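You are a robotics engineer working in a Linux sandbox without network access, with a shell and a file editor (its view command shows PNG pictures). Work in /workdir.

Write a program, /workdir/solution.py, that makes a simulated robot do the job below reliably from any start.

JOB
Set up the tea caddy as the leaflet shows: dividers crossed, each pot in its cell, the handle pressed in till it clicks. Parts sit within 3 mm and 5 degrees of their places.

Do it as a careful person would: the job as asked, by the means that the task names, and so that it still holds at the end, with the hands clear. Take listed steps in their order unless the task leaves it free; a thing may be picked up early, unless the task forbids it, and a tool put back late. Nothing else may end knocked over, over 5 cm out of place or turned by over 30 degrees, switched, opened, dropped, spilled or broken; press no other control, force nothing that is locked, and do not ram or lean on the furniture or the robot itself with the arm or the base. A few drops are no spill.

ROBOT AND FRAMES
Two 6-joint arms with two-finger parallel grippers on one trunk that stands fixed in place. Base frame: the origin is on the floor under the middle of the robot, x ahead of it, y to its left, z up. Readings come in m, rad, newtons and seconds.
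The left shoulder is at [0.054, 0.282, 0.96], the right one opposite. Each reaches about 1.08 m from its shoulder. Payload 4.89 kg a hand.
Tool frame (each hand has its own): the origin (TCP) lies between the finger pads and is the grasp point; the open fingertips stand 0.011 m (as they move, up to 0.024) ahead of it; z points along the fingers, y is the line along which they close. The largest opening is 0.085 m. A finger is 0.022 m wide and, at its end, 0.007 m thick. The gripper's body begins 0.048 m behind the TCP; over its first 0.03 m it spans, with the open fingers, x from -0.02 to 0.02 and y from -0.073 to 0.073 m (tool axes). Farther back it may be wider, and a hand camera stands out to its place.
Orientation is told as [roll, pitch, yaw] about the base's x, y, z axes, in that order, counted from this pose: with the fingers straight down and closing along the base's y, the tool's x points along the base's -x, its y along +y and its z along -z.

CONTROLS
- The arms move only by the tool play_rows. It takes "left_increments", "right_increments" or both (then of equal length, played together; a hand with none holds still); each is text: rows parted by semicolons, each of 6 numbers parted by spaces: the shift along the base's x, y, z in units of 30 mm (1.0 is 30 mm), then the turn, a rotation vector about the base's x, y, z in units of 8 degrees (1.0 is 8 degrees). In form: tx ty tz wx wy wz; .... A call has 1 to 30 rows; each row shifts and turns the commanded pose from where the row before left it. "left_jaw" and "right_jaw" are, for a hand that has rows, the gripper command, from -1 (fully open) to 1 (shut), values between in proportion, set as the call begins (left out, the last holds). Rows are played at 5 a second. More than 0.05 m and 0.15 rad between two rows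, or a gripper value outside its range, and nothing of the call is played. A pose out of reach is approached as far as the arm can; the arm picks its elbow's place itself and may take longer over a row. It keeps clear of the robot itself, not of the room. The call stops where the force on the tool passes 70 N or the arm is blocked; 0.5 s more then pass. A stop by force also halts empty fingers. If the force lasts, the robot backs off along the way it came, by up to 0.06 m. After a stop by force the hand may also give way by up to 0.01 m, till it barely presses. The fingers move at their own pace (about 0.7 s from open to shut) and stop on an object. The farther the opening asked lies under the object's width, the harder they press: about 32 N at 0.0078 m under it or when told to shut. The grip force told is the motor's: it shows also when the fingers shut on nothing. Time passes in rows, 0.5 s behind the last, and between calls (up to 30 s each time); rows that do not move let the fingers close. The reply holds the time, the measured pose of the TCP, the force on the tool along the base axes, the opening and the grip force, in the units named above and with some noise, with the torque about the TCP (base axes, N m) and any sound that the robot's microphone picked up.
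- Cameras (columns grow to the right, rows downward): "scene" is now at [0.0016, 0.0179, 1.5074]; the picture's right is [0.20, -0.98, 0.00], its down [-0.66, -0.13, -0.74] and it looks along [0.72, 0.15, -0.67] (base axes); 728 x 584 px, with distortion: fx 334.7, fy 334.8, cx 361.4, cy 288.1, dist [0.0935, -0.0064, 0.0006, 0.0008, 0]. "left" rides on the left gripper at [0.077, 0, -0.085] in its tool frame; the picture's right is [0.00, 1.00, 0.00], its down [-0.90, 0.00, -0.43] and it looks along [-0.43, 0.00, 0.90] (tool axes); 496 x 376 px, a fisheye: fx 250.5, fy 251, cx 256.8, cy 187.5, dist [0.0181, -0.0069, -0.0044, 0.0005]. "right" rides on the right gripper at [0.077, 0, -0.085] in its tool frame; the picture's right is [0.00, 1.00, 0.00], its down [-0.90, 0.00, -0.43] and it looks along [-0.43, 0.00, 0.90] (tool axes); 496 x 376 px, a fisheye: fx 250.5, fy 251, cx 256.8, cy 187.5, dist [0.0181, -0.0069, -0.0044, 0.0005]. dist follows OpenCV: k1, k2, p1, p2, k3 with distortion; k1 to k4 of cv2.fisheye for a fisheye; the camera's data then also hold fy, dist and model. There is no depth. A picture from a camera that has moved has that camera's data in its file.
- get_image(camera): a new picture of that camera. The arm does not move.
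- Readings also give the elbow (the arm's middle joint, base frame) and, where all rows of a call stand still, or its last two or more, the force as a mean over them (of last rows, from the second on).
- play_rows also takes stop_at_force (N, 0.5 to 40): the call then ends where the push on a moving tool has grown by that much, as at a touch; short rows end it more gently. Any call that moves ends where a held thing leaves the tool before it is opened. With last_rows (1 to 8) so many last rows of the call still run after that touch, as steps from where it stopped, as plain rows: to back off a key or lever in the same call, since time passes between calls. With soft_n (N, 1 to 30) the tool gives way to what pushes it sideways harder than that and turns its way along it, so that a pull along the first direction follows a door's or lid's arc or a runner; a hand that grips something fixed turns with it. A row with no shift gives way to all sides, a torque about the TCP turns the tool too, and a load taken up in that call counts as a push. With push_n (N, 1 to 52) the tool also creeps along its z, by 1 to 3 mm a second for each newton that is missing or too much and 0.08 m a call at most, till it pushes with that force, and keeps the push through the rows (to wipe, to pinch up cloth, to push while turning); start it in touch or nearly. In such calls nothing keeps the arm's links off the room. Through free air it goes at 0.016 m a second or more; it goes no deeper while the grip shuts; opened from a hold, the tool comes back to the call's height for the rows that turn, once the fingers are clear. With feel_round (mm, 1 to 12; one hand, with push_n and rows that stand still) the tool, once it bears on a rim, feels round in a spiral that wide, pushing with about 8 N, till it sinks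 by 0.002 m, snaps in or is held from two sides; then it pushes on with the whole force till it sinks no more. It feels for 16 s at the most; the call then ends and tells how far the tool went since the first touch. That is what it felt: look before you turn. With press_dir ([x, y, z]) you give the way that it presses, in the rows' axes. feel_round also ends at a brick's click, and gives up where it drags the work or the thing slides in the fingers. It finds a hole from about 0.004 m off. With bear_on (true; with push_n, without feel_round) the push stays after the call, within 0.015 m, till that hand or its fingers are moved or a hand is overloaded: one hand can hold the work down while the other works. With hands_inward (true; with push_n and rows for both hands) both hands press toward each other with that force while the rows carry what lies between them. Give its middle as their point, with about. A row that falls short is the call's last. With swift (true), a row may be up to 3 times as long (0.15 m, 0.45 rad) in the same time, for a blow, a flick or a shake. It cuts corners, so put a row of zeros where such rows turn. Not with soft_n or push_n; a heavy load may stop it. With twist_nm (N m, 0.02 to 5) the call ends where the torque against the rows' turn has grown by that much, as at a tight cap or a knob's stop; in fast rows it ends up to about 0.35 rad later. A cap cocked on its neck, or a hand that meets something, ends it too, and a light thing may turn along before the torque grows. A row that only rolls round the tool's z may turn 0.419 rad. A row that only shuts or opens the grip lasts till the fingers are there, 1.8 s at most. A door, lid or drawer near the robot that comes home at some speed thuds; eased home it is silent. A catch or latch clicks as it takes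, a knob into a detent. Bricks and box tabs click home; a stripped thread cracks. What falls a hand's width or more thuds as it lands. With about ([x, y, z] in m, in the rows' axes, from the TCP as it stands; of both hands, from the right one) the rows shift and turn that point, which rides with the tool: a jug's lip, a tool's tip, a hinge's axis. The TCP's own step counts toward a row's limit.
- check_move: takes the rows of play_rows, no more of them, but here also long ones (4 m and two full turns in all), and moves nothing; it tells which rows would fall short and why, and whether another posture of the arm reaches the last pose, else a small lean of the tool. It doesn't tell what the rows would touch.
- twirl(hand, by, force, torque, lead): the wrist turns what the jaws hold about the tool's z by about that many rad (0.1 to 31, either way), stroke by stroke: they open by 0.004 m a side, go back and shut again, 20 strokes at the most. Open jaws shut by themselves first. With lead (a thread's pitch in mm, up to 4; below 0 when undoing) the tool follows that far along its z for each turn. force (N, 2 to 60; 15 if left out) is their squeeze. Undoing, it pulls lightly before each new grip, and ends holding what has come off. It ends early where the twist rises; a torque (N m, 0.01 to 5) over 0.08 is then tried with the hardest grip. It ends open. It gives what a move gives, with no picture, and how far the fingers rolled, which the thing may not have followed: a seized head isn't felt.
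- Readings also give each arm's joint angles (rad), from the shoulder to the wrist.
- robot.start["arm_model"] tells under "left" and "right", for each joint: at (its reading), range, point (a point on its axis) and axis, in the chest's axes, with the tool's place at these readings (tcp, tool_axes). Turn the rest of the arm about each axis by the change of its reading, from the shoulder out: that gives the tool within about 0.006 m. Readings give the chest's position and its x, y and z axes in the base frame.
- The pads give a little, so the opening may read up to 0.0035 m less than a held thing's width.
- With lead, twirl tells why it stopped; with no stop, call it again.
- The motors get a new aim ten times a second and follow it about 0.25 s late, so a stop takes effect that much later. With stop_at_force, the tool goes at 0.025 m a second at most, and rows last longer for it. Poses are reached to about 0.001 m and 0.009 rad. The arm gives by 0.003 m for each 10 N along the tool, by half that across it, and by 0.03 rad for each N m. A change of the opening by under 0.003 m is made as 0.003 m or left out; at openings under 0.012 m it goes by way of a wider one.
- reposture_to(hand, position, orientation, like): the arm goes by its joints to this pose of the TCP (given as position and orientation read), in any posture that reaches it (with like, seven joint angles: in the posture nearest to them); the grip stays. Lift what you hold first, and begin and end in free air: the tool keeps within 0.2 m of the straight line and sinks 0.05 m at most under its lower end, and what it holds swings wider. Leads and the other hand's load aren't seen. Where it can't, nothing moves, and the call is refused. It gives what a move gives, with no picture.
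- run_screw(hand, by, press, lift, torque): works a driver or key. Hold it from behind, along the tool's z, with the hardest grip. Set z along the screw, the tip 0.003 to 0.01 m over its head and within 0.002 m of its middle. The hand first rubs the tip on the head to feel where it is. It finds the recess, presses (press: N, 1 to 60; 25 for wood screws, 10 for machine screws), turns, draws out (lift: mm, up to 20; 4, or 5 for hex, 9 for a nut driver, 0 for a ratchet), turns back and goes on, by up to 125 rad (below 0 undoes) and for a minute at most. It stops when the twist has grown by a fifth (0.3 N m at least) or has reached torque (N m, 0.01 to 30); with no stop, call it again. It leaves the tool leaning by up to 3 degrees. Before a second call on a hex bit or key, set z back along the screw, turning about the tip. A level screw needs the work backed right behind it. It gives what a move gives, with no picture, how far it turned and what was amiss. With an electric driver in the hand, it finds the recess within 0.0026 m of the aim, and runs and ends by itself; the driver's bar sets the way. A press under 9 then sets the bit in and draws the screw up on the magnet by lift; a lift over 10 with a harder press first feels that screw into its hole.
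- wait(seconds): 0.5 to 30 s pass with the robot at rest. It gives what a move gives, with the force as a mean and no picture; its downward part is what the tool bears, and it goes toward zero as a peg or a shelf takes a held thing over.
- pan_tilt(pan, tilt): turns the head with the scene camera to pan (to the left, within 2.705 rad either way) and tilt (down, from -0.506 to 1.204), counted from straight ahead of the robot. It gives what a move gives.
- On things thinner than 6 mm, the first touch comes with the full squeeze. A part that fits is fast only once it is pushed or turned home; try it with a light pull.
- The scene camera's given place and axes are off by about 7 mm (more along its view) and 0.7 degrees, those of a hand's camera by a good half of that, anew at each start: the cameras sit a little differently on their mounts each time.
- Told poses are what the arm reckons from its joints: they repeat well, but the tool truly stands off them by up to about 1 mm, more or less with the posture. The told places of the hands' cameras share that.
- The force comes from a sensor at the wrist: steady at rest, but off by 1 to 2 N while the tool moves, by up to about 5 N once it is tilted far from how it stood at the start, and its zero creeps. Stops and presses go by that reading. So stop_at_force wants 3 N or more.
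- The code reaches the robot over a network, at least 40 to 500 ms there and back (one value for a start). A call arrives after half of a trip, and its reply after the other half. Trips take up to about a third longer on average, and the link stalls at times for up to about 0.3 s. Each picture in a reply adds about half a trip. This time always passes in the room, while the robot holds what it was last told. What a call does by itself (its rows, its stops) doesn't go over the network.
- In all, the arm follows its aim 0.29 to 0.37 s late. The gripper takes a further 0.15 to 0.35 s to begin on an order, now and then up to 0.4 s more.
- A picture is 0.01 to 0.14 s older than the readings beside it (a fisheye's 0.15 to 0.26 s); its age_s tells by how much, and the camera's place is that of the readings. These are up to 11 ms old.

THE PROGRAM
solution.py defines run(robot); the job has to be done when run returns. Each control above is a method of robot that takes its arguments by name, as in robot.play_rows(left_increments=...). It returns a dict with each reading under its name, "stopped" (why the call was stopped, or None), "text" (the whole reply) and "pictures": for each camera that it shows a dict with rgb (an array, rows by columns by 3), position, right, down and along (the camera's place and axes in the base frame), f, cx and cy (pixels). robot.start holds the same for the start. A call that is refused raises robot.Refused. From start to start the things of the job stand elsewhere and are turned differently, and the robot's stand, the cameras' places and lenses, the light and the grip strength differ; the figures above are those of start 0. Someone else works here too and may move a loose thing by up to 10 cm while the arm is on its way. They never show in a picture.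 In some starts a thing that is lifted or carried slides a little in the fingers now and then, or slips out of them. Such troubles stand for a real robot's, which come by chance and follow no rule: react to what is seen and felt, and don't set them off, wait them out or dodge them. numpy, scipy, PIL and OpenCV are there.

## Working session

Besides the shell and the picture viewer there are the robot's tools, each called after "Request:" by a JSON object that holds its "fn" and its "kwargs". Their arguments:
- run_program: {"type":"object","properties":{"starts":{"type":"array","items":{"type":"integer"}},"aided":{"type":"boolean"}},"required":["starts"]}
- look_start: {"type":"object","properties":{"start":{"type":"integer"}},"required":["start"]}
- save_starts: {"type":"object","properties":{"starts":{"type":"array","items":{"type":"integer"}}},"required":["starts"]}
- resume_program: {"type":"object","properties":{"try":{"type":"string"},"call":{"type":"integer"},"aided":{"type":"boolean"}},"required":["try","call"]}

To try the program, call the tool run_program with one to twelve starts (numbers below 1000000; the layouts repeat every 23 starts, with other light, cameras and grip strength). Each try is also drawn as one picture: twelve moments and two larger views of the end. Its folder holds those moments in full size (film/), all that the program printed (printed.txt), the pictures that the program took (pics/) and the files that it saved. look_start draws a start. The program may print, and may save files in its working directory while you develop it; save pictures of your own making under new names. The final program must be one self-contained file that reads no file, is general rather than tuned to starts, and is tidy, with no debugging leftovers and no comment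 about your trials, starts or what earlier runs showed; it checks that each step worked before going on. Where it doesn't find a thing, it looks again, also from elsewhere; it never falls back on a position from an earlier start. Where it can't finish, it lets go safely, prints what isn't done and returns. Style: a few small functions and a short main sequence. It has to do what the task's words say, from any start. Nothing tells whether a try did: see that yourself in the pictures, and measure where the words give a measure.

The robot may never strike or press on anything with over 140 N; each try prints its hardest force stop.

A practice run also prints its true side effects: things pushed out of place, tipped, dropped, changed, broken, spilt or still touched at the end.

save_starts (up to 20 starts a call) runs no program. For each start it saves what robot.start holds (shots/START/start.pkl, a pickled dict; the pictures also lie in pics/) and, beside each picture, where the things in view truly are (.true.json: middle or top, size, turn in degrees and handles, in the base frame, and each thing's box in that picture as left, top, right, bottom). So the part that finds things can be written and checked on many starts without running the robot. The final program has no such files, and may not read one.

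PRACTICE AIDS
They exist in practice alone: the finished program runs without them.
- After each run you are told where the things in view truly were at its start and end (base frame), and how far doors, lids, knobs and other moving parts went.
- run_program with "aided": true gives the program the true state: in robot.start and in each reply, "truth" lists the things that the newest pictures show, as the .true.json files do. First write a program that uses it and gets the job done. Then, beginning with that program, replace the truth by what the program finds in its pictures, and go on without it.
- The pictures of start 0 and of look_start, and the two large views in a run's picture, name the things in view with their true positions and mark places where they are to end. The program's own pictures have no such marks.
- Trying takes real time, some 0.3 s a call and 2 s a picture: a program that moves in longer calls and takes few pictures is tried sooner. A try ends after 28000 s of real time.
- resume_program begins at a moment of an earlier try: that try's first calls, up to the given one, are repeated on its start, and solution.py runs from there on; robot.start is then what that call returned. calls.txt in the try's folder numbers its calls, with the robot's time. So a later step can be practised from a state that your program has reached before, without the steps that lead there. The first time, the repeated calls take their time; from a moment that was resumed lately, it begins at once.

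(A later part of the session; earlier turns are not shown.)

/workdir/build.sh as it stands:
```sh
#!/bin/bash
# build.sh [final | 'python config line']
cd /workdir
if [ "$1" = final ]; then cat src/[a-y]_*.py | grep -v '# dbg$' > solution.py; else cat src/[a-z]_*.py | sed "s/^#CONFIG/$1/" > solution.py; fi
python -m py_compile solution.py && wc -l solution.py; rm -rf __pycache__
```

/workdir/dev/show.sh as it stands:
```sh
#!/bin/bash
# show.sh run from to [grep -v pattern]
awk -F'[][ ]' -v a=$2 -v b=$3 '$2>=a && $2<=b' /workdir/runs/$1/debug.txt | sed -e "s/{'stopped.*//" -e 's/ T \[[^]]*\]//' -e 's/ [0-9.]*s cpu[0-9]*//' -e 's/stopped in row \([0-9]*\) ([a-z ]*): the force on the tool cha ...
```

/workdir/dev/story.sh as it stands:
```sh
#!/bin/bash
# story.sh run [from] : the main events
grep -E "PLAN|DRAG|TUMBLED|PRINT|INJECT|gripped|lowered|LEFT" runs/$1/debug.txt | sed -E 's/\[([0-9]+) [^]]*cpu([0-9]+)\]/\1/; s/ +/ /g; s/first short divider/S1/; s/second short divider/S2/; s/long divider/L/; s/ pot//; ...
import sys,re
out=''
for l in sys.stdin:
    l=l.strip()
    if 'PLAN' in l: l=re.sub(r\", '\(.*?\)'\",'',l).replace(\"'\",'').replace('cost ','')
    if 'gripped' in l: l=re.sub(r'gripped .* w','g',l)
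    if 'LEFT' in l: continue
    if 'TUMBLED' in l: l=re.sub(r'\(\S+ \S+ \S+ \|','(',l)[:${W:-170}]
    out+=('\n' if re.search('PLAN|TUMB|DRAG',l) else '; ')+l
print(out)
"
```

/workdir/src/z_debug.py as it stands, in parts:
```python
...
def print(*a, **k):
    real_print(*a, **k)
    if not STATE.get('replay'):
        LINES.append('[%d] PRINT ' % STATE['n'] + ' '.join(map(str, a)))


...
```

```bash
cd /workdir; ./build.sh; grep -n "^GO_ON" -A1 solution.py; dev/show.sh 022_start7 31 33 | cut -c1-500; sed -n 33,36p runs/022_start7/calls.txt | cut -c1-600
```

```text
1782 solution.py
1753:GO_ON, SEED, ONLY, DROPS, CAP, RESUME = False, 0, (), {}, 520, None
1754-
[31]   go l (898.9 244.6 850.2 | 0.00 0.00 86.11) err [-0.4 -0.4  0.4] [ 3. -2. -4.] F [-0.4, -0.4, 0.3] w 6.8 0.0   
[32]   go l (898.6 244.3 768.1 | -0.07 -0.11 85.96) err [0.1 0.2 0.6] [ 1. -1. -1.] F [0.1, -0.1, 0.4] w 6.8 0.0 {'stop_at_force': 4}  
[33]     TRUTH MOVED short divider1 [817. 249. 747.] -4.0 -> [782. 249. 742.] -3.0 tilt 90
[33]   go l (827.8 249.2 768.1 | -0.07 -0.11 85.96) err [21.9 -1.6  1.2] [ 1. -1. -1.] F [0.1, 0.0, 0.3] w 6.8 0.1 {'stop_at_force': 6} stopped in row 15 (left hand): the force on the tool passed its 
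33 114.0 s play_rows
34 115.6 s play_rows
35 117.7 s play_rows
36 120.3 s play_rows
```

Request:
{"fn": "run_program", "kwargs": {"starts": [23,24,25,26,27,28,29,30]}}

```text
start 23: the program ran to its end; ended at 391 s after 175 calls; force stops 0; side effects: none; picture: runs/023_start23/film.png
truly, at the start (base frame, m): tea caddy middle [0.783, 0.134, 0.766], turned -5.0 degrees; short divider middle [0.871, 0.331, 0.769], turned -14.0 degrees; short divider middle [0.862, 0.297, 0.769], turned -14.0 degrees; long divider middle [0.879, 0.365, 0.769], turned -14.0 degrees; tea pot middle [0.712, -0.079, 0.777], turned -19.0 degrees; sugar pot middle [0.972, 0.01, 0.777], turned -180.0 degrees; cardamom pot middle [0.795, -0.121, 0.777], turned 156.0 degrees; ginger pot middle [0.922, -0.114, 0.777], turned -26.0 degrees; coffee pot middle [0.961, 0.147, 0.777], turned 96.0 degrees; milk powder pot middle [0.85, -0.03, 0.777], turned -80.0 degrees; caddy handle middle [0.889, 0.404, 0.804], turned -14.0 degrees; chai carton middle [0.705, -0.205, 0.751], turned -86.0 degrees; cocoa carton middle [0.783, -0.201, 0.75], turned -95.0 degrees; green mailer left inner wall middle [0.782, -0.299, 0.741], turned to -0.0 degrees (shut 90.0, open 0.0); green mailer left front ear middle [0.703, -0.373, 0.741], turned to -0.0 degrees (shut 90.0, open 0.0); green mailer left wall top middle [0.782, -0.33, 0.741], turned to -0.0 degrees (shut 90.0, open 0.0)
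truly, at the end (base frame, m): tea caddy middle [0.784, 0.134, 0.766], turned -5.0 degrees; short divider middle [0.814, 0.132, 0.771], turned -95.0 degrees; short divider middle [0.755, 0.138, 0.771], turned -95.0 degrees; long divider middle [0.784, 0.135, 0.771], turned -5.0 degrees; tea pot middle [0.729, 0.169, 0.787], turned 8.0 degrees; sugar pot middle [0.786, 0.164, 0.787], turned -169.0 degrees; cardamom pot middle [0.847, 0.158, 0.787], turned 177.0 degrees; ginger pot middle [0.723, 0.111, 0.787], turned 25.0 degrees; coffee pot middle [0.781, 0.105, 0.787], turned 127.0 degrees; milk powder pot middle [0.841, 0.099, 0.787], turned -112.0 degrees; caddy handle middle [0.784, 0.134, 0.814], turned -5.0 degrees; green mailer left front ear middle [0.703, -0.373, 0.741], turned to -0.0 degrees (shut 90.0, open 0.0); green mailer front wall middle [0.702, -0.48, 0.741], turned to 0.0 degrees (shut 90.0, open 0.0); chai carton middle [0.705, -0.205, 0.751], turned -86.0 degrees
truly, parts that move: green mailer left inner wall turns from 90 (shut) to 0 (open) degrees: -0 at the start, -0 to -0 on the way, -0 at the end; green mailer left front ear turns from 90 (shut) to 0 (open) degrees: -0 at the start, -0 to -0 on the way, -0 at the end; green mailer left wall top turns from 90 (shut) to 0 (open) degrees: -0 at the start, -0 to -0 on the way, -0 at the end; green mailer front wall turns from 90 (shut) to 0 (open) degrees: 0 at the start, 0 to 0 on the way, 0 at the end

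start 24: the program ran to its end; ended at 726 s after 270 calls; force stops 0; side effects: none; picture: runs/023_start24/film.png
truly, at the start (base frame, m): tea caddy middle [0.829, 0.141, 0.766], turned 9.0 degrees; short divider middle [0.798, 0.354, 0.769], turned -7.0 degrees; short divider middle [0.793, 0.319, 0.769], turned -7.0 degrees; long divider middle [0.802, 0.389, 0.769], turned -7.0 degrees; tea pot middle [0.619, -0.049, 0.777], turned -162.0 degrees; sugar pot middle [0.982, -0.077, 0.777], turned 112.0 degrees; cardamom pot middle [0.66, 0.182, 0.777], turned 71.0 degrees; ginger pot middle [0.66, 0.084, 0.777], turned 163.0 degrees; coffee pot middle [0.845, -0.092, 0.777], turned 67.0 degrees; milk powder pot middle [0.71, -0.041, 0.777], turned 144.0 degrees; caddy handle middle [0.806, 0.429, 0.804], turned -7.0 degrees; divider rack middle [0.8, 0.378, 0.75], turned -97.0 degrees; chai carton middle [0.655, -0.205, 0.751], turned -86.0 degrees; cocoa carton middle [0.733, -0.201, 0.75], turned -95.0 degrees; green mailer left inner wall middle [0.732, -0.299, 0.741], turned to -0.0 degrees (shut 90.0, open 0.0)
truly, at the end (base frame, m): tea caddy middle [0.829, 0.141, 0.766], turned 9.0 degrees; short divider middle [0.858, 0.145, 0.771], turned 99.0 degrees; short divider middle [0.8, 0.136, 0.771], turned -81.0 degrees; long divider middle [0.829, 0.141, 0.771], turned 9.0 degrees; tea pot middle [0.767, 0.161, 0.787], turned -130.0 degrees; sugar pot middle [0.826, 0.17, 0.787], turned 135.0 degrees; cardamom pot middle [0.884, 0.179, 0.787], turned 92.0 degrees; ginger pot middle [0.776, 0.102, 0.787], turned 140.0 degrees; coffee pot middle [0.833, 0.112, 0.787], turned 61.0 degrees; milk powder pot middle [0.892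, 0.121, 0.787], turned 142.0 degrees; caddy handle middle [0.829, 0.141, 0.814], turned 9.0 degrees; green mailer left front ear middle [0.653, -0.373, 0.741], turned to -0.0 degrees (shut 90.0, open 0.0); chai carton middle [0.655, -0.205, 0.751], turned -86.0 degrees
truly, parts that move: green mailer left inner wall turns from 90 (shut) to 0 (open) degrees: -0 at the start, -0 to -0 on the way, -0 at the end; green mailer left front ear turns from 90 (shut) to 0 (open) degrees: -0 at the start, -0 to -0 on the way, -0 at the end; green mailer left lid wing turns from 90 (shut) to 0 (open) degrees: 0 at the start, 0 to 0 on the way, 0 at the end; green mailer left wall top turns from 90 (shut) to 0 (open) degrees: -0 at the start, -0 to -0 on the way, -0 at the end
Trying again: the second short divider slipped out.
Trying again: the cardamom pot slipped out.

start 25: the program ran to its end; ended at 390 s after 180 calls; force stops 0; side effects: none; picture: runs/023_start25/film.png
truly, at the start (base frame, m): tea caddy middle [0.761, 0.149, 0.766], turned -90.0 degrees; short divider middle [0.755, 0.368, 0.769], turned 0.0 degrees; short divider middle [0.755, 0.333, 0.769], turned 0.0 degrees; long divider middle [0.755, 0.403, 0.769], turned 0.0 degrees; tea pot middle [0.884, -0.125, 0.777], turned 69.0 degrees; sugar pot middle [0.642, 0.226, 0.777], turned 26.0 degrees; cardamom pot middle [0.609, 0.107, 0.777], turned 119.0 degrees; ginger pot middle [0.612, -0.092, 0.777], turned 86.0 degrees; coffee pot middle [0.929, 0.122, 0.777], turned -159.0 degrees; milk powder pot middle [0.711, -0.014, 0.777], turned -79.0 degrees; caddy handle middle [0.755, 0.443, 0.804], turned 0.0 degrees; chai carton middle [0.655, -0.205, 0.751], turned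 -86.0 degrees; cocoa carton middle [0.733, -0.201, 0.75], turned -95.0 degrees; toffee carton middle [0.811, -0.205, 0.75], turned -87.0 degrees; green mailer left inner wall middle [0.732, -0.299, 0.741], turned to -0.0 degrees (shut 90.0, open 0.0); mint tin middle [0.889, -0.201, 0.749], turned -93.0 degrees
truly, at the end (base frame, m): tea caddy middle [0.761, 0.149, 0.766], turned -90.0 degrees; short divider middle [0.761, 0.119, 0.771], turned 0.0 degrees; short divider middle [0.761, 0.178, 0.771], turned 0.0 degrees; long divider middle [0.761, 0.148, 0.771], turned -90.0 degrees; tea pot middle [0.79, 0.208, 0.787], turned 74.0 degrees; sugar pot middle [0.791, 0.148, 0.787], turned -13.0 degrees; cardamom pot middle [0.791, 0.089, 0.787], turned 123.0 degrees; ginger pot middle [0.733, 0.207, 0.787], turned 81.0 degrees; coffee pot middle [0.732, 0.148, 0.787], turned 165.0 degrees; milk powder pot middle [0.733, 0.089, 0.787], turned -74.0 degrees; caddy handle middle [0.761, 0.149, 0.814], turned -90.0 degrees; green mailer left front ear middle [0.653, -0.373, 0.741], turned to -0.0 degrees (shut 90.0, open 0.0); chai carton middle [0.655, -0.205, 0.751], turned -86.0 degrees; green mailer front wall middle [0.652, -0.48, 0.741], turned to 0.0 degrees (shut 90.0, open 0.0); green mailer left wall top middle [0.732, -0.33, 0.741], turned to -0.0 degrees (shut 90.0, open 0.0); green mailer left outer wall middle [0.732, -0.363, 0.741], turned to -0.0 degrees (shut 90.0, open 0.0)
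truly, parts that move: green mailer left inner wall turns from 90 (shut) to 0 (open) degrees: -0 at the start, -0 to -0 on the way, -0 at the end; green mailer left front ear turns from 90 (shut) to 0 (open) degrees: -0 at the start, -0 to -0 on the way, -0 at the end; green mailer front wall turns from 90 (shut) to 0 (open) degrees: 0 at the start, 0 to 0 on the way, 0 at the end; green mailer left wall top turns from 90 (shut) to 0 (open) degrees: -0 at the start, -0 to -0 on the way, -0 at the end; green mailer left outer wall turns from 90 (shut) to 0 (open) degrees: -0 at the start, -0 to -0 on the way, -0 at the end

start 26: the program ran to its end; ended at 412 s after 185 calls; force stops 0; side effects: none; picture: runs/023_start26/film.png
truly, at the start (base frame, m): tea caddy middle [0.821, 0.096, 0.766], turned -87.0 degrees; short divider middle [0.791, 0.3, 0.769], turned -1.0 degrees; short divider middle [0.79, 0.265, 0.769], turned -1.0 degrees; long divider middle [0.791, 0.335, 0.769], turned -1.0 degrees; tea pot middle [0.701, 0.058, 0.777], turned -10.0 degrees; sugar pot middle [0.692, -0.028, 0.777], turned -78.0 degrees; cardamom pot middle [0.868, -0.105, 0.777], turned -112.0 degrees; ginger pot middle [0.779, -0.095, 0.777], turned 91.0 degrees; coffee pot middle [0.969, 0.043, 0.777], turned 173.0 degrees; milk powder pot middle [0.953, -0.114, 0.777], turned -76.0 degrees; caddy handle middle [0.792, 0.375, 0.804], turned -1.0 degrees; divider rack middle [0.791, 0.324, 0.75], turned -91.0 degrees; chai carton middle [0.705, -0.255, 0.751], turned -86.0 degrees; cocoa carton middle [0.783, -0.251, 0.75], turned -95.0 degrees
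truly, at the end (base frame, m): tea caddy middle [0.821, 0.096, 0.766], turned -86.0 degrees; short divider middle [0.823, 0.067, 0.771], turned 4.0 degrees; short divider middle [0.82, 0.126, 0.771], turned 4.0 degrees; long divider middle [0.822, 0.097, 0.771], turned -86.0 degrees; tea pot middle [0.848, 0.156, 0.787], turned -40.0 degrees; sugar pot middle [0.852, 0.097, 0.787], turned -91.0 degrees; cardamom pot middle [0.854, 0.039, 0.787], turned -87.0 degrees; ginger pot middle [0.789, 0.152, 0.787], turned 79.0 degrees; coffee pot middle [0.792, 0.095, 0.787], turned 164.0 degrees; milk powder pot middle [0.797, 0.035, 0.787], turned -52.0 degrees; caddy handle middle [0.821, 0.096, 0.814], turned -86.0 degrees
truly, parts that move: green mailer left inner wall turns from 90 (shut) to 0 (open) degrees: -0 at the start, -0 to -0 on the way, -0 at the end

start 27: the program ran to its end; ended at 419 s after 184 calls; force stops 0; side effects: none; picture: runs/023_start27/film.png
truly, at the start (base frame, m): tea caddy middle [0.844, 0.147, 0.766], turned 24.0 degrees; short divider middle [0.795, 0.359, 0.769], turned -14.0 degrees; short divider middle [0.787, 0.325, 0.769], turned -14.0 degrees; long divider middle [0.803, 0.393, 0.769], turned -14.0 degrees; tea pot middle [0.77, -0.062, 0.777], turned 126.0 degrees; sugar pot middle [0.862, -0.05, 0.777], turned 143.0 degrees; cardamom pot middle [0.67, -0.005, 0.777], turned -139.0 degrees; ginger pot middle [0.607, -0.109, 0.777], turned -136.0 degrees; coffee pot middle [0.949, -0.037, 0.777], turned 106.0 degrees; milk powder pot middle [0.631, 0.232, 0.777], turned -28.0 degrees; caddy handle middle [0.813, 0.432, 0.804], turned -14.0 degrees; divider rack middle [0.801, 0.383,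 0.75], turned -104.0 degrees; chai carton middle [0.655, -0.205, 0.751], turned -86.0 degrees; cocoa carton middle [0.733, -0.201, 0.75], turned -95.0 degrees; green mailer left inner wall middle [0.732, -0.299, 0.741], turned to -0.0 degrees (shut 90.0, open 0.0); toffee carton middle [0.811, -0.205, 0.75], turned -87.0 degrees
truly, at the end (base frame, m): tea caddy middle [0.844, 0.147, 0.766], turned 24.0 degrees; short divider middle [0.872, 0.159, 0.771], turned -66.0 degrees; short divider middle [0.818, 0.135, 0.771], turned -66.0 degrees; long divider middle [0.845, 0.147, 0.771], turned 24.0 degrees; tea pot middle [0.779, 0.149, 0.787], turned 150.0 degrees; sugar pot middle [0.835, 0.173, 0.787], turned 168.0 degrees; cardamom pot middle [0.887, 0.198, 0.787], turned -119.0 degrees; ginger pot middle [0.803, 0.095, 0.787], turned -117.0 degrees; coffee pot middle [0.857, 0.12, 0.787], turned 100.0 degrees; milk powder pot middle [0.911, 0.144, 0.787], turned -40.0 degrees; caddy handle middle [0.844, 0.147, 0.814], turned 24.0 degrees; green mailer left front ear middle [0.653, -0.373, 0.741], turned to -0.0 degrees (shut 90.0, open 0.0); chai carton middle [0.655, -0.205, 0.751], turned -86.0 degrees; green mailer front wall middle [0.652, -0.48, 0.741], turned to 0.0 degrees (shut 90.0, open 0.0)
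truly, parts that move: green mailer left inner wall turns from 90 (shut) to 0 (open) degrees: -0 at the start, -0 to -0 on the way, -0 at the end; green mailer left front ear turns from 90 (shut) to 0 (open) degrees: -0 at the start, -0 to -0 on the way, -0 at the end; green mailer front wall turns from 90 (shut) to 0 (open) degrees: 0 at the start, 0 to 0 on the way, 0 at the end; green mailer left wall top turns from 90 (shut) to 0 (open) degrees: -0 at the start, -0 to -0 on the way, -0 at the end

start 28: the program ran to its end; ended at 811 s after 325 calls; force stops 0; side effects: none; picture: runs/023_start28/film.png
truly, at the start (base frame, m): tea caddy middle [0.743, 0.092, 0.766], turned -3.0 degrees; short divider middle [0.807, 0.291, 0.769], turned 10.0 degrees; short divider middle [0.813, 0.257, 0.769], turned 10.0 degrees; long divider middle [0.801, 0.326, 0.769], turned 10.0 degrees; tea pot middle [0.704, -0.057, 0.777], turned -78.0 degrees; sugar pot middle [0.895, -0.036, 0.777], turned -21.0 degrees; cardamom pot middle [0.662, -0.137, 0.777], turned 148.0 degrees; ginger pot middle [0.915, 0.147, 0.777], turned 155.0 degrees; coffee pot middle [0.794, -0.043, 0.777], turned 70.0 degrees; milk powder pot middle [0.763, -0.173, 0.777], turned 82.0 degrees; caddy handle middle [0.794, 0.365, 0.804], turned 10.0 degrees; chai carton middle [0.655, -0.255, 0.751], turned -86.0 degrees; cocoa carton middle [0.733, -0.251, 0.75], turned -95.0 degrees; green mailer left inner wall middle [0.732, -0.349, 0.741], turned to -0.0 degrees (shut 90.0, open 0.0); green mailer left wall top middle [0.732, -0.38, 0.741], turned to -0.0 degrees (shut 90.0, open 0.0); green mailer left front ear middle [0.653, -0.423, 0.741], turned to -0.0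 degrees (shut 90.0, open 0.0)
truly, at the end (base frame, m): tea caddy middle [0.744, 0.095, 0.766], turned -3.0 degrees; short divider middle [0.773, 0.092, 0.771], turned -93.0 degrees; short divider middle [0.714, 0.096, 0.771], turned -93.0 degrees; long divider middle [0.744, 0.095, 0.771], turned -3.0 degrees; tea pot middle [0.686, 0.126, 0.787], turned -72.0 degrees; sugar pot middle [0.747, 0.124, 0.787], turned 0.0 degrees; cardamom pot middle [0.804, 0.121, 0.787], turned 158.0 degrees; ginger pot middle [0.684, 0.067, 0.787], turned 119.0 degrees; coffee pot middle [0.743, 0.065, 0.787], turned 51.0 degrees; milk powder pot middle [0.801, 0.062, 0.787], turned 66.0 degrees; caddy handle middle [0.744, 0.095, 0.814], turned -3.0 degrees; green mailer left front ear middle [0.653, -0.423, 0.741], turned to -0.0 degrees (shut 90.0, open 0.0); green mailer front wall middle [0.652, -0.53, 0.741], turned to 0.0 degrees (shut 90.0, open 0.0); chai carton middle [0.655, -0.255, 0.751], turned -86.0 degrees; green mailer left outer wall middle [0.732, -0.413, 0.741], turned to -0.0 degrees (shut 90.0, open 0.0); green mailer left wall top middle [0.732, -0.38, 0.741], turned to -0.0 degrees (shut 90.0, open 0.0)
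truly, parts that move: green mailer left inner wall turns from 90 (shut) to 0 (open) degrees: -0 at the start, -0 to -0 on the way, -0 at the end; green mailer left wall top turns from 90 (shut) to 0 (open) degrees: -0 at the start, -0 to -0 on the way, -0 at the end; green mailer left front ear turns from 90 (shut) to 0 (open) degrees: -0 at the start, -0 to -0 on the way, -0 at the end; green mailer front wall turns from 90 (shut) to 0 (open) degrees: 0 at the start, 0 to 0 on the way, 0 at the end; green mailer left outer wall turns from 90 (shut) to 0 (open) degrees: -0 at the start, -0 to -0 on the way, -0 at the end
Trying again: the first short divider slipped out.
Trying again: the first short divider slipped out.

start 29: the program ran to its end; ended at 422 s after 178 calls; force stops 0; side effects: none; picture: runs/023_start29/film.png
truly, at the start (base frame, m): tea caddy middle [0.765, 0.096, 0.766], turned 10.0 degrees; short divider middle [0.827, 0.305, 0.769], turned -6.0 degrees; short divider middle [0.824, 0.27, 0.769], turned -6.0 degrees; long divider middle [0.831, 0.34, 0.769], turned -6.0 degrees; tea pot middle [0.752, -0.166, 0.777], turned 4.0 degrees; sugar pot middle [0.902, -0.071, 0.777], turned 129.0 degrees; cardamom pot middle [0.789, -0.033, 0.777], turned 3.0 degrees; ginger pot middle [0.697, -0.079, 0.777], turned -110.0 degrees; coffee pot middle [0.885, -0.159, 0.777], turned 11.0 degrees; milk powder pot middle [0.618, -0.143, 0.777], turned 165.0 degrees; caddy handle middle [0.835, 0.379, 0.804], turned -6.0 degrees; chai carton middle [0.655, -0.255, 0.751], turned -86.0 degrees; divider rack middle [0.83, 0.329, 0.75], turned -96.0 degrees; cocoa carton middle [0.733, -0.251, 0.75], turned -95.0 degrees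; toffee carton middle [0.811, -0.255, 0.75], turned -87.0 degrees; green mailer left inner wall middle [0.732, -0.349, 0.741], turned to -0.0 degrees (shut 90.0, open 0.0)
truly, at the end (base frame, m): tea caddy middle [0.764, 0.097, 0.766], turned 9.0 degrees; short divider middle [0.794, 0.102, 0.771], turned -81.0 degrees; short divider middle [0.735, 0.093, 0.771], turned -81.0 degrees; long divider middle [0.764, 0.098, 0.771], turned 9.0 degrees; tea pot middle [0.701, 0.116, 0.787], turned 21.0 degrees; sugar pot middle [0.762, 0.126, 0.787], turned 156.0 degrees; cardamom pot middle [0.817, 0.136, 0.787], turned 12.0 degrees; ginger pot middle [0.712, 0.058, 0.787], turned -123.0 degrees; coffee pot middle [0.768, 0.069, 0.787], turned -3.0 degrees; milk powder pot middle [0.828, 0.077, 0.787], turned 172.0 degrees; caddy handle middle [0.764, 0.097, 0.814], turned 9.0 degrees; chai carton middle [0.655, -0.255, 0.751], turned -86.0 degrees; green mailer left front ear middle [0.653, -0.423, 0.741], turned to -0.0 degrees (shut 90.0, open 0.0); green mailer front wall middle [0.652, -0.53, 0.741], turned to 0.0 degrees (shut 90.0, open 0.0); green mailer left inner wall middle [0.732, -0.349, 0.741], turned to -0.0 degrees (shut 90.0, open 0.0); cocoa carton middle [0.733, -0.251, 0.75], turned -95.0 degrees
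truly, parts that move: green mailer left inner wall turns from 90 (shut) to 0 (open) degrees: -0 at the start, -0 to -0 on the way, -0 at the end; green mailer left front ear turns from 90 (shut) to 0 (open) degrees: -0 at the start, -0 to -0 on the way, -0 at the end; green mailer front wall turns from 90 (shut) to 0 (open) degrees: 0 at the start, 0 to 0 on the way, 0 at the end; green mailer left wall top turns from 90 (shut) to 0 (open) degrees: -0 at the start, -0 to -0 on the way, -0 at the end

start 30: the program ran to its end; ended at 780 s after 319 calls; force stops 0; side effects: none; picture: runs/023_start30/film.png
truly, at the start (base frame, m): tea caddy middle [0.83, 0.137, 0.766], turned -173.0 degrees; short divider middle [0.788, 0.316, 0.769], turned -4.0 degrees; short divider middle [0.785, 0.282, 0.769], turned -4.0 degrees; long divider middle [0.79, 0.351, 0.769], turned -4.0 degrees; tea pot middle [0.935, -0.152, 0.777], turned 14.0 degrees; sugar pot middle [0.672, -0.154, 0.777], turned 11.0 degrees; cardamom pot middle [0.702, -0.007, 0.777], turned 164.0 degrees; ginger pot middle [0.616, -0.07, 0.777], turned -80.0 degrees; coffee pot middle [0.814, -0.141, 0.777], turned 83.0 degrees; milk powder pot middle [0.627, 0.131, 0.777], turned -97.0 degrees; caddy handle middle [0.793, 0.391, 0.804], turned -4.0 degrees; cocoa carton middle [0.733, -0.251, 0.75], turned -95.0 degrees; chai carton middle [0.655, -0.255, 0.751], turned -86.0 degrees; green mailer left inner wall middle [0.732, -0.349, 0.741], turned to -0.0 degrees (shut 90.0, open 0.0); toffee carton middle [0.811, -0.255, 0.75], turned -87.0 degrees; green mailer left wall top middle [0.732, -0.38, 0.741], turned to -0.0 degrees (shut 90.0, open 0.0)
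truly, at the end (base frame, m): tea caddy middle [0.83, 0.137, 0.766], turned -173.0 degrees; short divider middle [0.801, 0.134, 0.771], turned -82.0 degrees; short divider middle [0.859, 0.142, 0.771], turned -83.0 degrees; long divider middle [0.83, 0.138, 0.771], turned 7.0 degrees; tea pot middle [0.89, 0.116, 0.787], turned 35.0 degrees; sugar pot middle [0.836, 0.107, 0.787], turned 47.0 degrees; cardamom pot middle [0.776, 0.1, 0.787], turned 166.0 degrees; ginger pot middle [0.886, 0.174, 0.787], turned -92.0 degrees; coffee pot middle [0.826, 0.168, 0.787], turned 87.0 degrees; milk powder pot middle [0.769, 0.159, 0.787], turned -114.0 degrees; caddy handle middle [0.83, 0.137, 0.814], turned 7.0 degrees; green mailer left front ear middle [0.653, -0.423, 0.741], turned to -0.0 degrees (shut 90.0, open 0.0); green mailer front wall middle [0.652, -0.53, 0.741], turned to 0.0 degrees (shut 90.0, open 0.0); chai carton middle [0.655, -0.255, 0.751], turned -86.0 degrees; green mailer right front ear middle [0.653, -0.638, 0.741], turned to -0.0 degrees (shut 90.0, open 0.0); green mailer left outer wall middle [0.732, -0.413, 0.741], turned to -0.0 degrees (shut 90.0, open 0.0)
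truly, parts that move: green mailer left inner wall turns from 90 (shut) to 0 (open) degrees: -0 at the start, -0 to -0 on the way, -0 at the end; green mailer left wall top turns from 90 (shut) to 0 (open) degrees: -0 at the start, -0 to -0 on the way, -0 at the end; green mailer left front ear turns from 90 (shut) to 0 (open) degrees: -0 at the start, -0 to -0 on the way, -0 at the end; green mailer front wall turns from 90 (shut) to 0 (open) degrees: 0 at the start, 0 to 0 on the way, 0 at the end; green mailer right front ear turns from 90 (shut) to 0 (open) degrees: -0 at the start, -0 to -0 on the way, -0 at the end; green mailer left outer wall turns from 90 (shut) to 0 (open) degrees: -0 at the start, -0 to -0 on the way, -0 at the end
Trying again: the second short divider slipped out.
Trying again: the long divider slipped out.
Trying again: the handle is not where it was.
```

```bash
cd /workdir; ls runs/023_start28 dev; cat runs/023_start28/printed.txt; for s in 24 28 30; do echo == $s; W=220 dev/story.sh 023_start$s; done
```

```text
dev:
brief.sh
caddy.par
case.py
col.py
core.py
data.py
dimfit.py
dump.py
f1.py
f2.py
f3.py
f4.py
lib0.py
lib1.py
load.py
mont.py
q1.py
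q2.py
q3.py
q4.py
r1.py
rack.par
replay.py
show.sh
story.sh
summ.py
summ2.py
t1.py
t2.py
t3.py
t4.py
t5.py
t6.py
t7.py
t8.py
v1.py
v2.py
vis0.py

runs/023_start28:
calls.txt
debug.txt
film
film.png
log.pkl
pics
printed.txt
solution.py
Trying again: the first short divider slipped out.
Trying again: the first short divider slipped out.
== 24

9 PLAN S1 (left 0.48 w 5); 15 g 4.8; 25 low -0.1
28 PLAN S2 (left 0.76 w 5); 34 g 5.3; [35] PRINT the S2 slipped out.
47 TUMBLED S2 0.79 ( -88.90 0.29 158.23) middle [792.9 258.9 741.9] truth []
47 PLAN S2 (left 0.20 w 42) (right 0.06 w 5) (left 0.00 w 5); 53 g 42.0; 60 g 5.3; 70 g 4.8; 78 low -1.0
93 TUMBLED S2 0.65 ( -0.45 0.26 -7.14) middle [798.2 352.5 769.2] truth []
93 PLAN S2 (left 0.75 w 5); 99 g 4.8; 107 low -0.1
110 PLAN handle (left 0.02 w 18); 116 g 18.0; 121 low -1.8
124 PLAN L (left 0.55 w 5); 129 g 4.8; 136 low -0.1
139 PLAN cardamom (left 0.01 w 37); 145 g 37.7; [146] PRINT the cardamom slipped out.
158 TUMBLED cardamom 0.57 ( -0.50 -0.15 27.77) middle [649. 152.1 776.3] truth []
158 PLAN cardamom (left 0.02 w 37); 163 g 37.9; 168 low 0.5
171 PLAN sugar (left 1.68 w 37); 176 g 37.7; 181 low 0.2
184 PLAN tea (left 0.00 w 37); 189 g 37.2; 193 low 4.9; 194 low 4.9
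209 TUMBLED tea 0.70 ( 0.03 -0.40 178.10) middle [766.7 159.8 786.9] truth []
209 PLAN milk powder (left 0.38 w 37); 215 g 37.9; 221 low -0.4
224 PLAN coffee (left 0.75 w 37); 229 g 37.7; 235 low -0.9
238 PLAN ginger (left 0.02 w 37); 244 g 37.9; 250 low -0.1
253 PLAN handle (left 0.02 w 18); 258 g 18.0; 264 low 0.8
== 28

9 PLAN S1 (left 0.53 w 5); 15 g 4.9; [16] PRINT the S1 slipped out.
28 TUMBLED S1 0.85 ( 88.06 0.32 5.14) middle [818.7 215.6 741.8] truth []
28 DRAG S1 (732.4 214.8 768.6 | 0.00 -40.00 80.14) [50. -9. 0.]
45 TUMBLED S1 0.85 ( -87.52 -0.38 -174.01) middle [852.8 216.7 741.9] truth []
45 DRAG S1 (932.1 247.2 765.2 | 0.00 0.00 20.99) [-29. -11. 0.]
61 TUMBLED S1 0.85 ( 88.12 0.35 4.74) middle [835.6 208.8 741.9] truth []
61 PLAN S1 (left 0.20 w 42) (right 0.06 w 5) (left 0.00 w 5); 67 g 41.9; 74 g 5.2; 84 g 5.2; [88] PRINT the S1 slipped out.
101 TUMBLED S1 0.77 ( 82.22 -21.85 -159.38) middle [700.5 75. 775.5] truth []
101 PLAN S1 (left 0.28 w 42) (right 0.06 w 5) (left 0.00 w 5); 107 g 41.9; 114 g 5.2; 124 g 5.2; 132 low 4.8
147 TUMBLED S1 0.80 ( -0.46 0.21 10.28) middle [816.3 257.9 769. ] truth []
147 PLAN S1 (left 0.54 w 5); 153 g 4.9; 162 low 40.2; 163 low -0.2
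166 PLAN S2 (left 0.81 w 5); 172 g 5.2; 182 low -0.5
185 PLAN handle (left 0.01 w 18); 190 g 18.0; 195 low -0.1
198 PLAN L (left 0.53 w 5); 203 g 4.9; 212 low 20.3; 213 low -0.4
216 PLAN cardamom (left 0.00 w 37); 222 g 38.0; 228 low 0.3
231 PLAN sugar (left 0.70 w 37)
233 PLAN sugar (left 0.88 w 37); 238 g 37.6; 244 low 1.2
247 PLAN tea (left 0.00 w 37); 253 g 37.6; 259 low -0.1
262 PLAN milk powder (left 0.56 w 37); 268 g 38.0; 273 low 0.6
276 PLAN coffee (left 0.15 w 37); 282 g 37.6; 288 low -0.3
291 PLAN ginger (left 0.39 w 37); 297 g 37.6; 302 low 1.1
305 PLAN handle (left 0.02 w 18); 311 g 18.0; 319 low 1.0
== 30

9 PLAN S1 (left 0.49 w 5); 15 g 4.9; 22 low -0.2
25 PLAN S2 (left 0.75 w 5); 31 g 4.9; 40 low 31.1; [40] PRINT the S2 slipped out.
52 TUMBLED S2 0.74 ( -1.78 0.41 97.59) middle [801.6 134.1 771. ] truth []
52 PLAN handle (left 0.01 w 18); 58 g 17.8; 63 low -1.1
66 PLAN L (left 0.54 w 5); 71 g 4.9; [72] PRINT the L slipped out.
84 TUMBLED L 0.61 ( -44.76 -0.25 176.22) middle [790.7 360.1 764. ] truth []
84 DRAG L (901.5 352.7 787.8 | 0.00 0.00 -3.78) [-51. 3. -0.]
101 TUMBLED L 0.58 ( -44.33 -0.22 176.10) middle [751.5 362.6 763.8] truth []
101 PLAN L (left 0.23 w 5) (right 0.15 w 5) (left 0.00 w 5); 108 g 4.9; 116 g 5.3; 126 g 4.9; 137 low 0.2
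152 TUMBLED L 0.72 ( 1.00 0.12 -172.62) middle [830.6 137.7 771.5] truth []
152 PLAN cardamom (left 0.00 w 37); 158 g 38.1; 164 low 1.0
167 PLAN sugar (left 0.00 w 37); 173 g 37.4; 177 low 3.0; 178 low 2.9
181 PLAN tea (left 1.71 w 37); 187 g 38.1; 193 low -0.4
196 PLAN milk powder (left 0.04 w 37); 202 g 37.4; 207 low 0.4
210 PLAN coffee (left 0.71 w 37); 216 g 38.1; 222 low -0.7
225 PLAN ginger (left 0.13 w 37); 231 g 37.4; 237 low 0.0
240 PLAN handle (left 0.02 w 18); [242] PRINT the handle is not where it was.
254 TUMBLED handle 0.70 ( 99.29 0.23 -0.50) middle [791.6 270.6 758.8] truth []
254 PLAN handle (left 0.59 w 6) (right 0.14 w 18) (left 0.00 w 18); 260 g 5.9; 267 g 17.8; 277 g 17.8; 284 low 0.3
299 TUMBLED handle 0.70 ( 0.12 0.24 175.59) middle [784.6 281.3 805.3] truth []
299 PLAN handle (left 0.02 w 18); 304 g 17.8; 313 low 1.0
```

View /workdir/runs/023_start28/film.png

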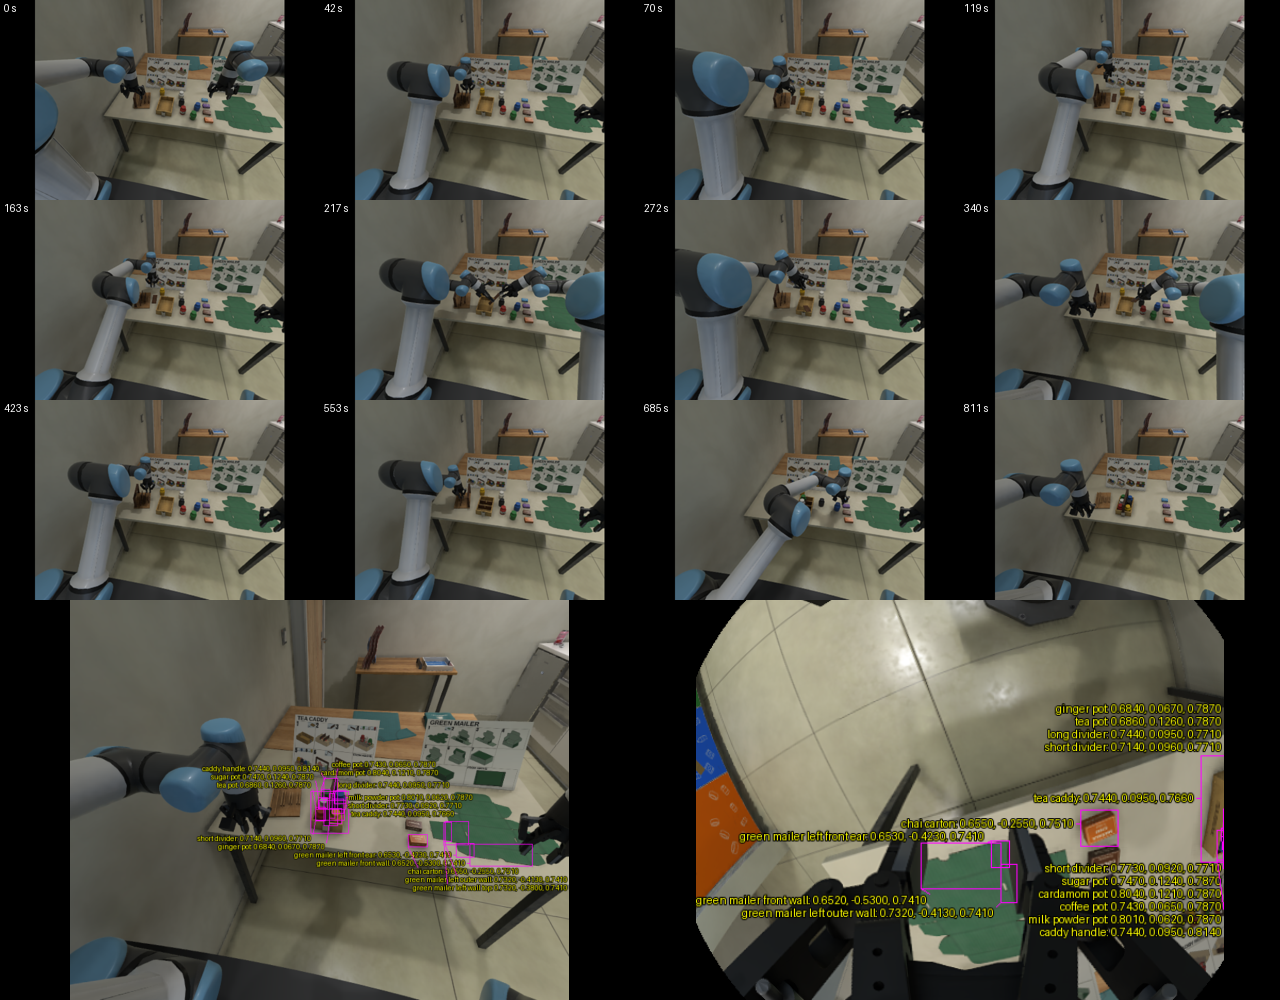

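```bash
cd /workdir; cat > dev/ends.py <<'EOF'
# usage: lines "start cx cy yaw | S S L tea sugar cardamom ginger coffee milk handle" (x y in mm each)
import sys, numpy as np
H = dict(L=(0,0), tea=(-59,29.5), sugar=(0,29.5), card=(59,29.5), ginger=(-59,-29.5), coffee=(0,-29.5), milk=(59,-29.5), handle=(0,0))
for line in sys.stdin:
    v = [float(t) for t in line.replace('|',' ').split()]
    if not v: continue
    s, c, yaw, p = int(v[0]), np.array(v[1:3]), np.radians(v[3]), np.array(v[4:]).reshape(-1, 2)
    R = np.array([[np.cos(yaw), -np.sin(yaw)], [np.sin(yaw), np.cos(yaw)]])
    q = (p - c) @ R
    homes = np.array([(29.5*np.sign(q[0,0]),0), (-29.5*np.sign(q[0,0]),0), *H.values()])
    d = np.linalg.norm(q - homes, axis=1)
    print(s, 'max %.1f' % d.max(), np.round(d, 1), 'mean shift', np.round((q - homes)[3:9].mean(0), 1))
EOF
python dev/ends.py <<'EOF'
23 784 134 -5 814 132 755 138 784 135 729 169 786 164 847 158 723 111 781 105 841 99 784 134
24 829 141 9 858 145 800 136 829 141 767 161 826 170 884 179 776 102 833 112 892 121 829 141
25 761 149 -90 761 119 761 178 761 148 790 208 791 148 791 89 733 207 732 148 733 89 761 149
26 821 96 -86 823 67 820 126 822 97 848 156 852 97 854 39 789 152 792 95 797 35 821 96
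27 844 147 24 872 159 818 135 845 147 779 149 835 173 887 198 803 95 857 120 911 144 844 147
28 744 95 -3 773 92 714 96 744 95 686 126 747 124 804 121 684 67 743 65 801 62 744 95
29 764 97 9 794 102 735 93 764 98 701 116 762 126 817 136 712 58 768 69 828 77 764 97
30 830 137 -173 801 134 859 142 830 138 890 116 836 107 776 100 886 174 826 168 769 159 830 137
EOF
```

```text
23 max 1.7 [0.8 1.5 1.  1.3 0.8 1.7 1.3 0.6 0.9 0. ] mean shift [0.5 0.4]
24 max 1.6 [0.6 0.4 0.  0.9 1.6 1.4 0.9 0.6 0.1 0. ] mean shift [ 0.6 -0.3]
25 max 1.8 [0.5 0.5 1.  0.5 1.1 1.1 1.8 1.1 1.8 0. ] mean shift [0.8 0.7]
26 max 1.9 [0.4 1.2 1.4 1.9 1.9 0.6 1.7 1.1 1.3 0. ] mean shift [0.4 1. ]
27 max 3.1 [1.1 0.9 1.  1.3 3.1 1.1 1.4 1.  1.1 0. ] mean shift [ 1. -1.]
28 max 1.7 [1.5 0.8 0.  1.7 1.5 0.6 1.7 0.8 0.6 0. ] mean shift [ 0.2 -0.8]
29 max 2.6 [0.9 0.6 1.  0.9 2.6 0.9 1.8 1.3 1.1 0. ] mean shift [ 0.7 -0.1]
30 max 2.5 [0.7 1.4 1.  2.4 2.5 1.1 1.2 1.8 1.2 0. ] mean shift [-0.5 -0.3]
```

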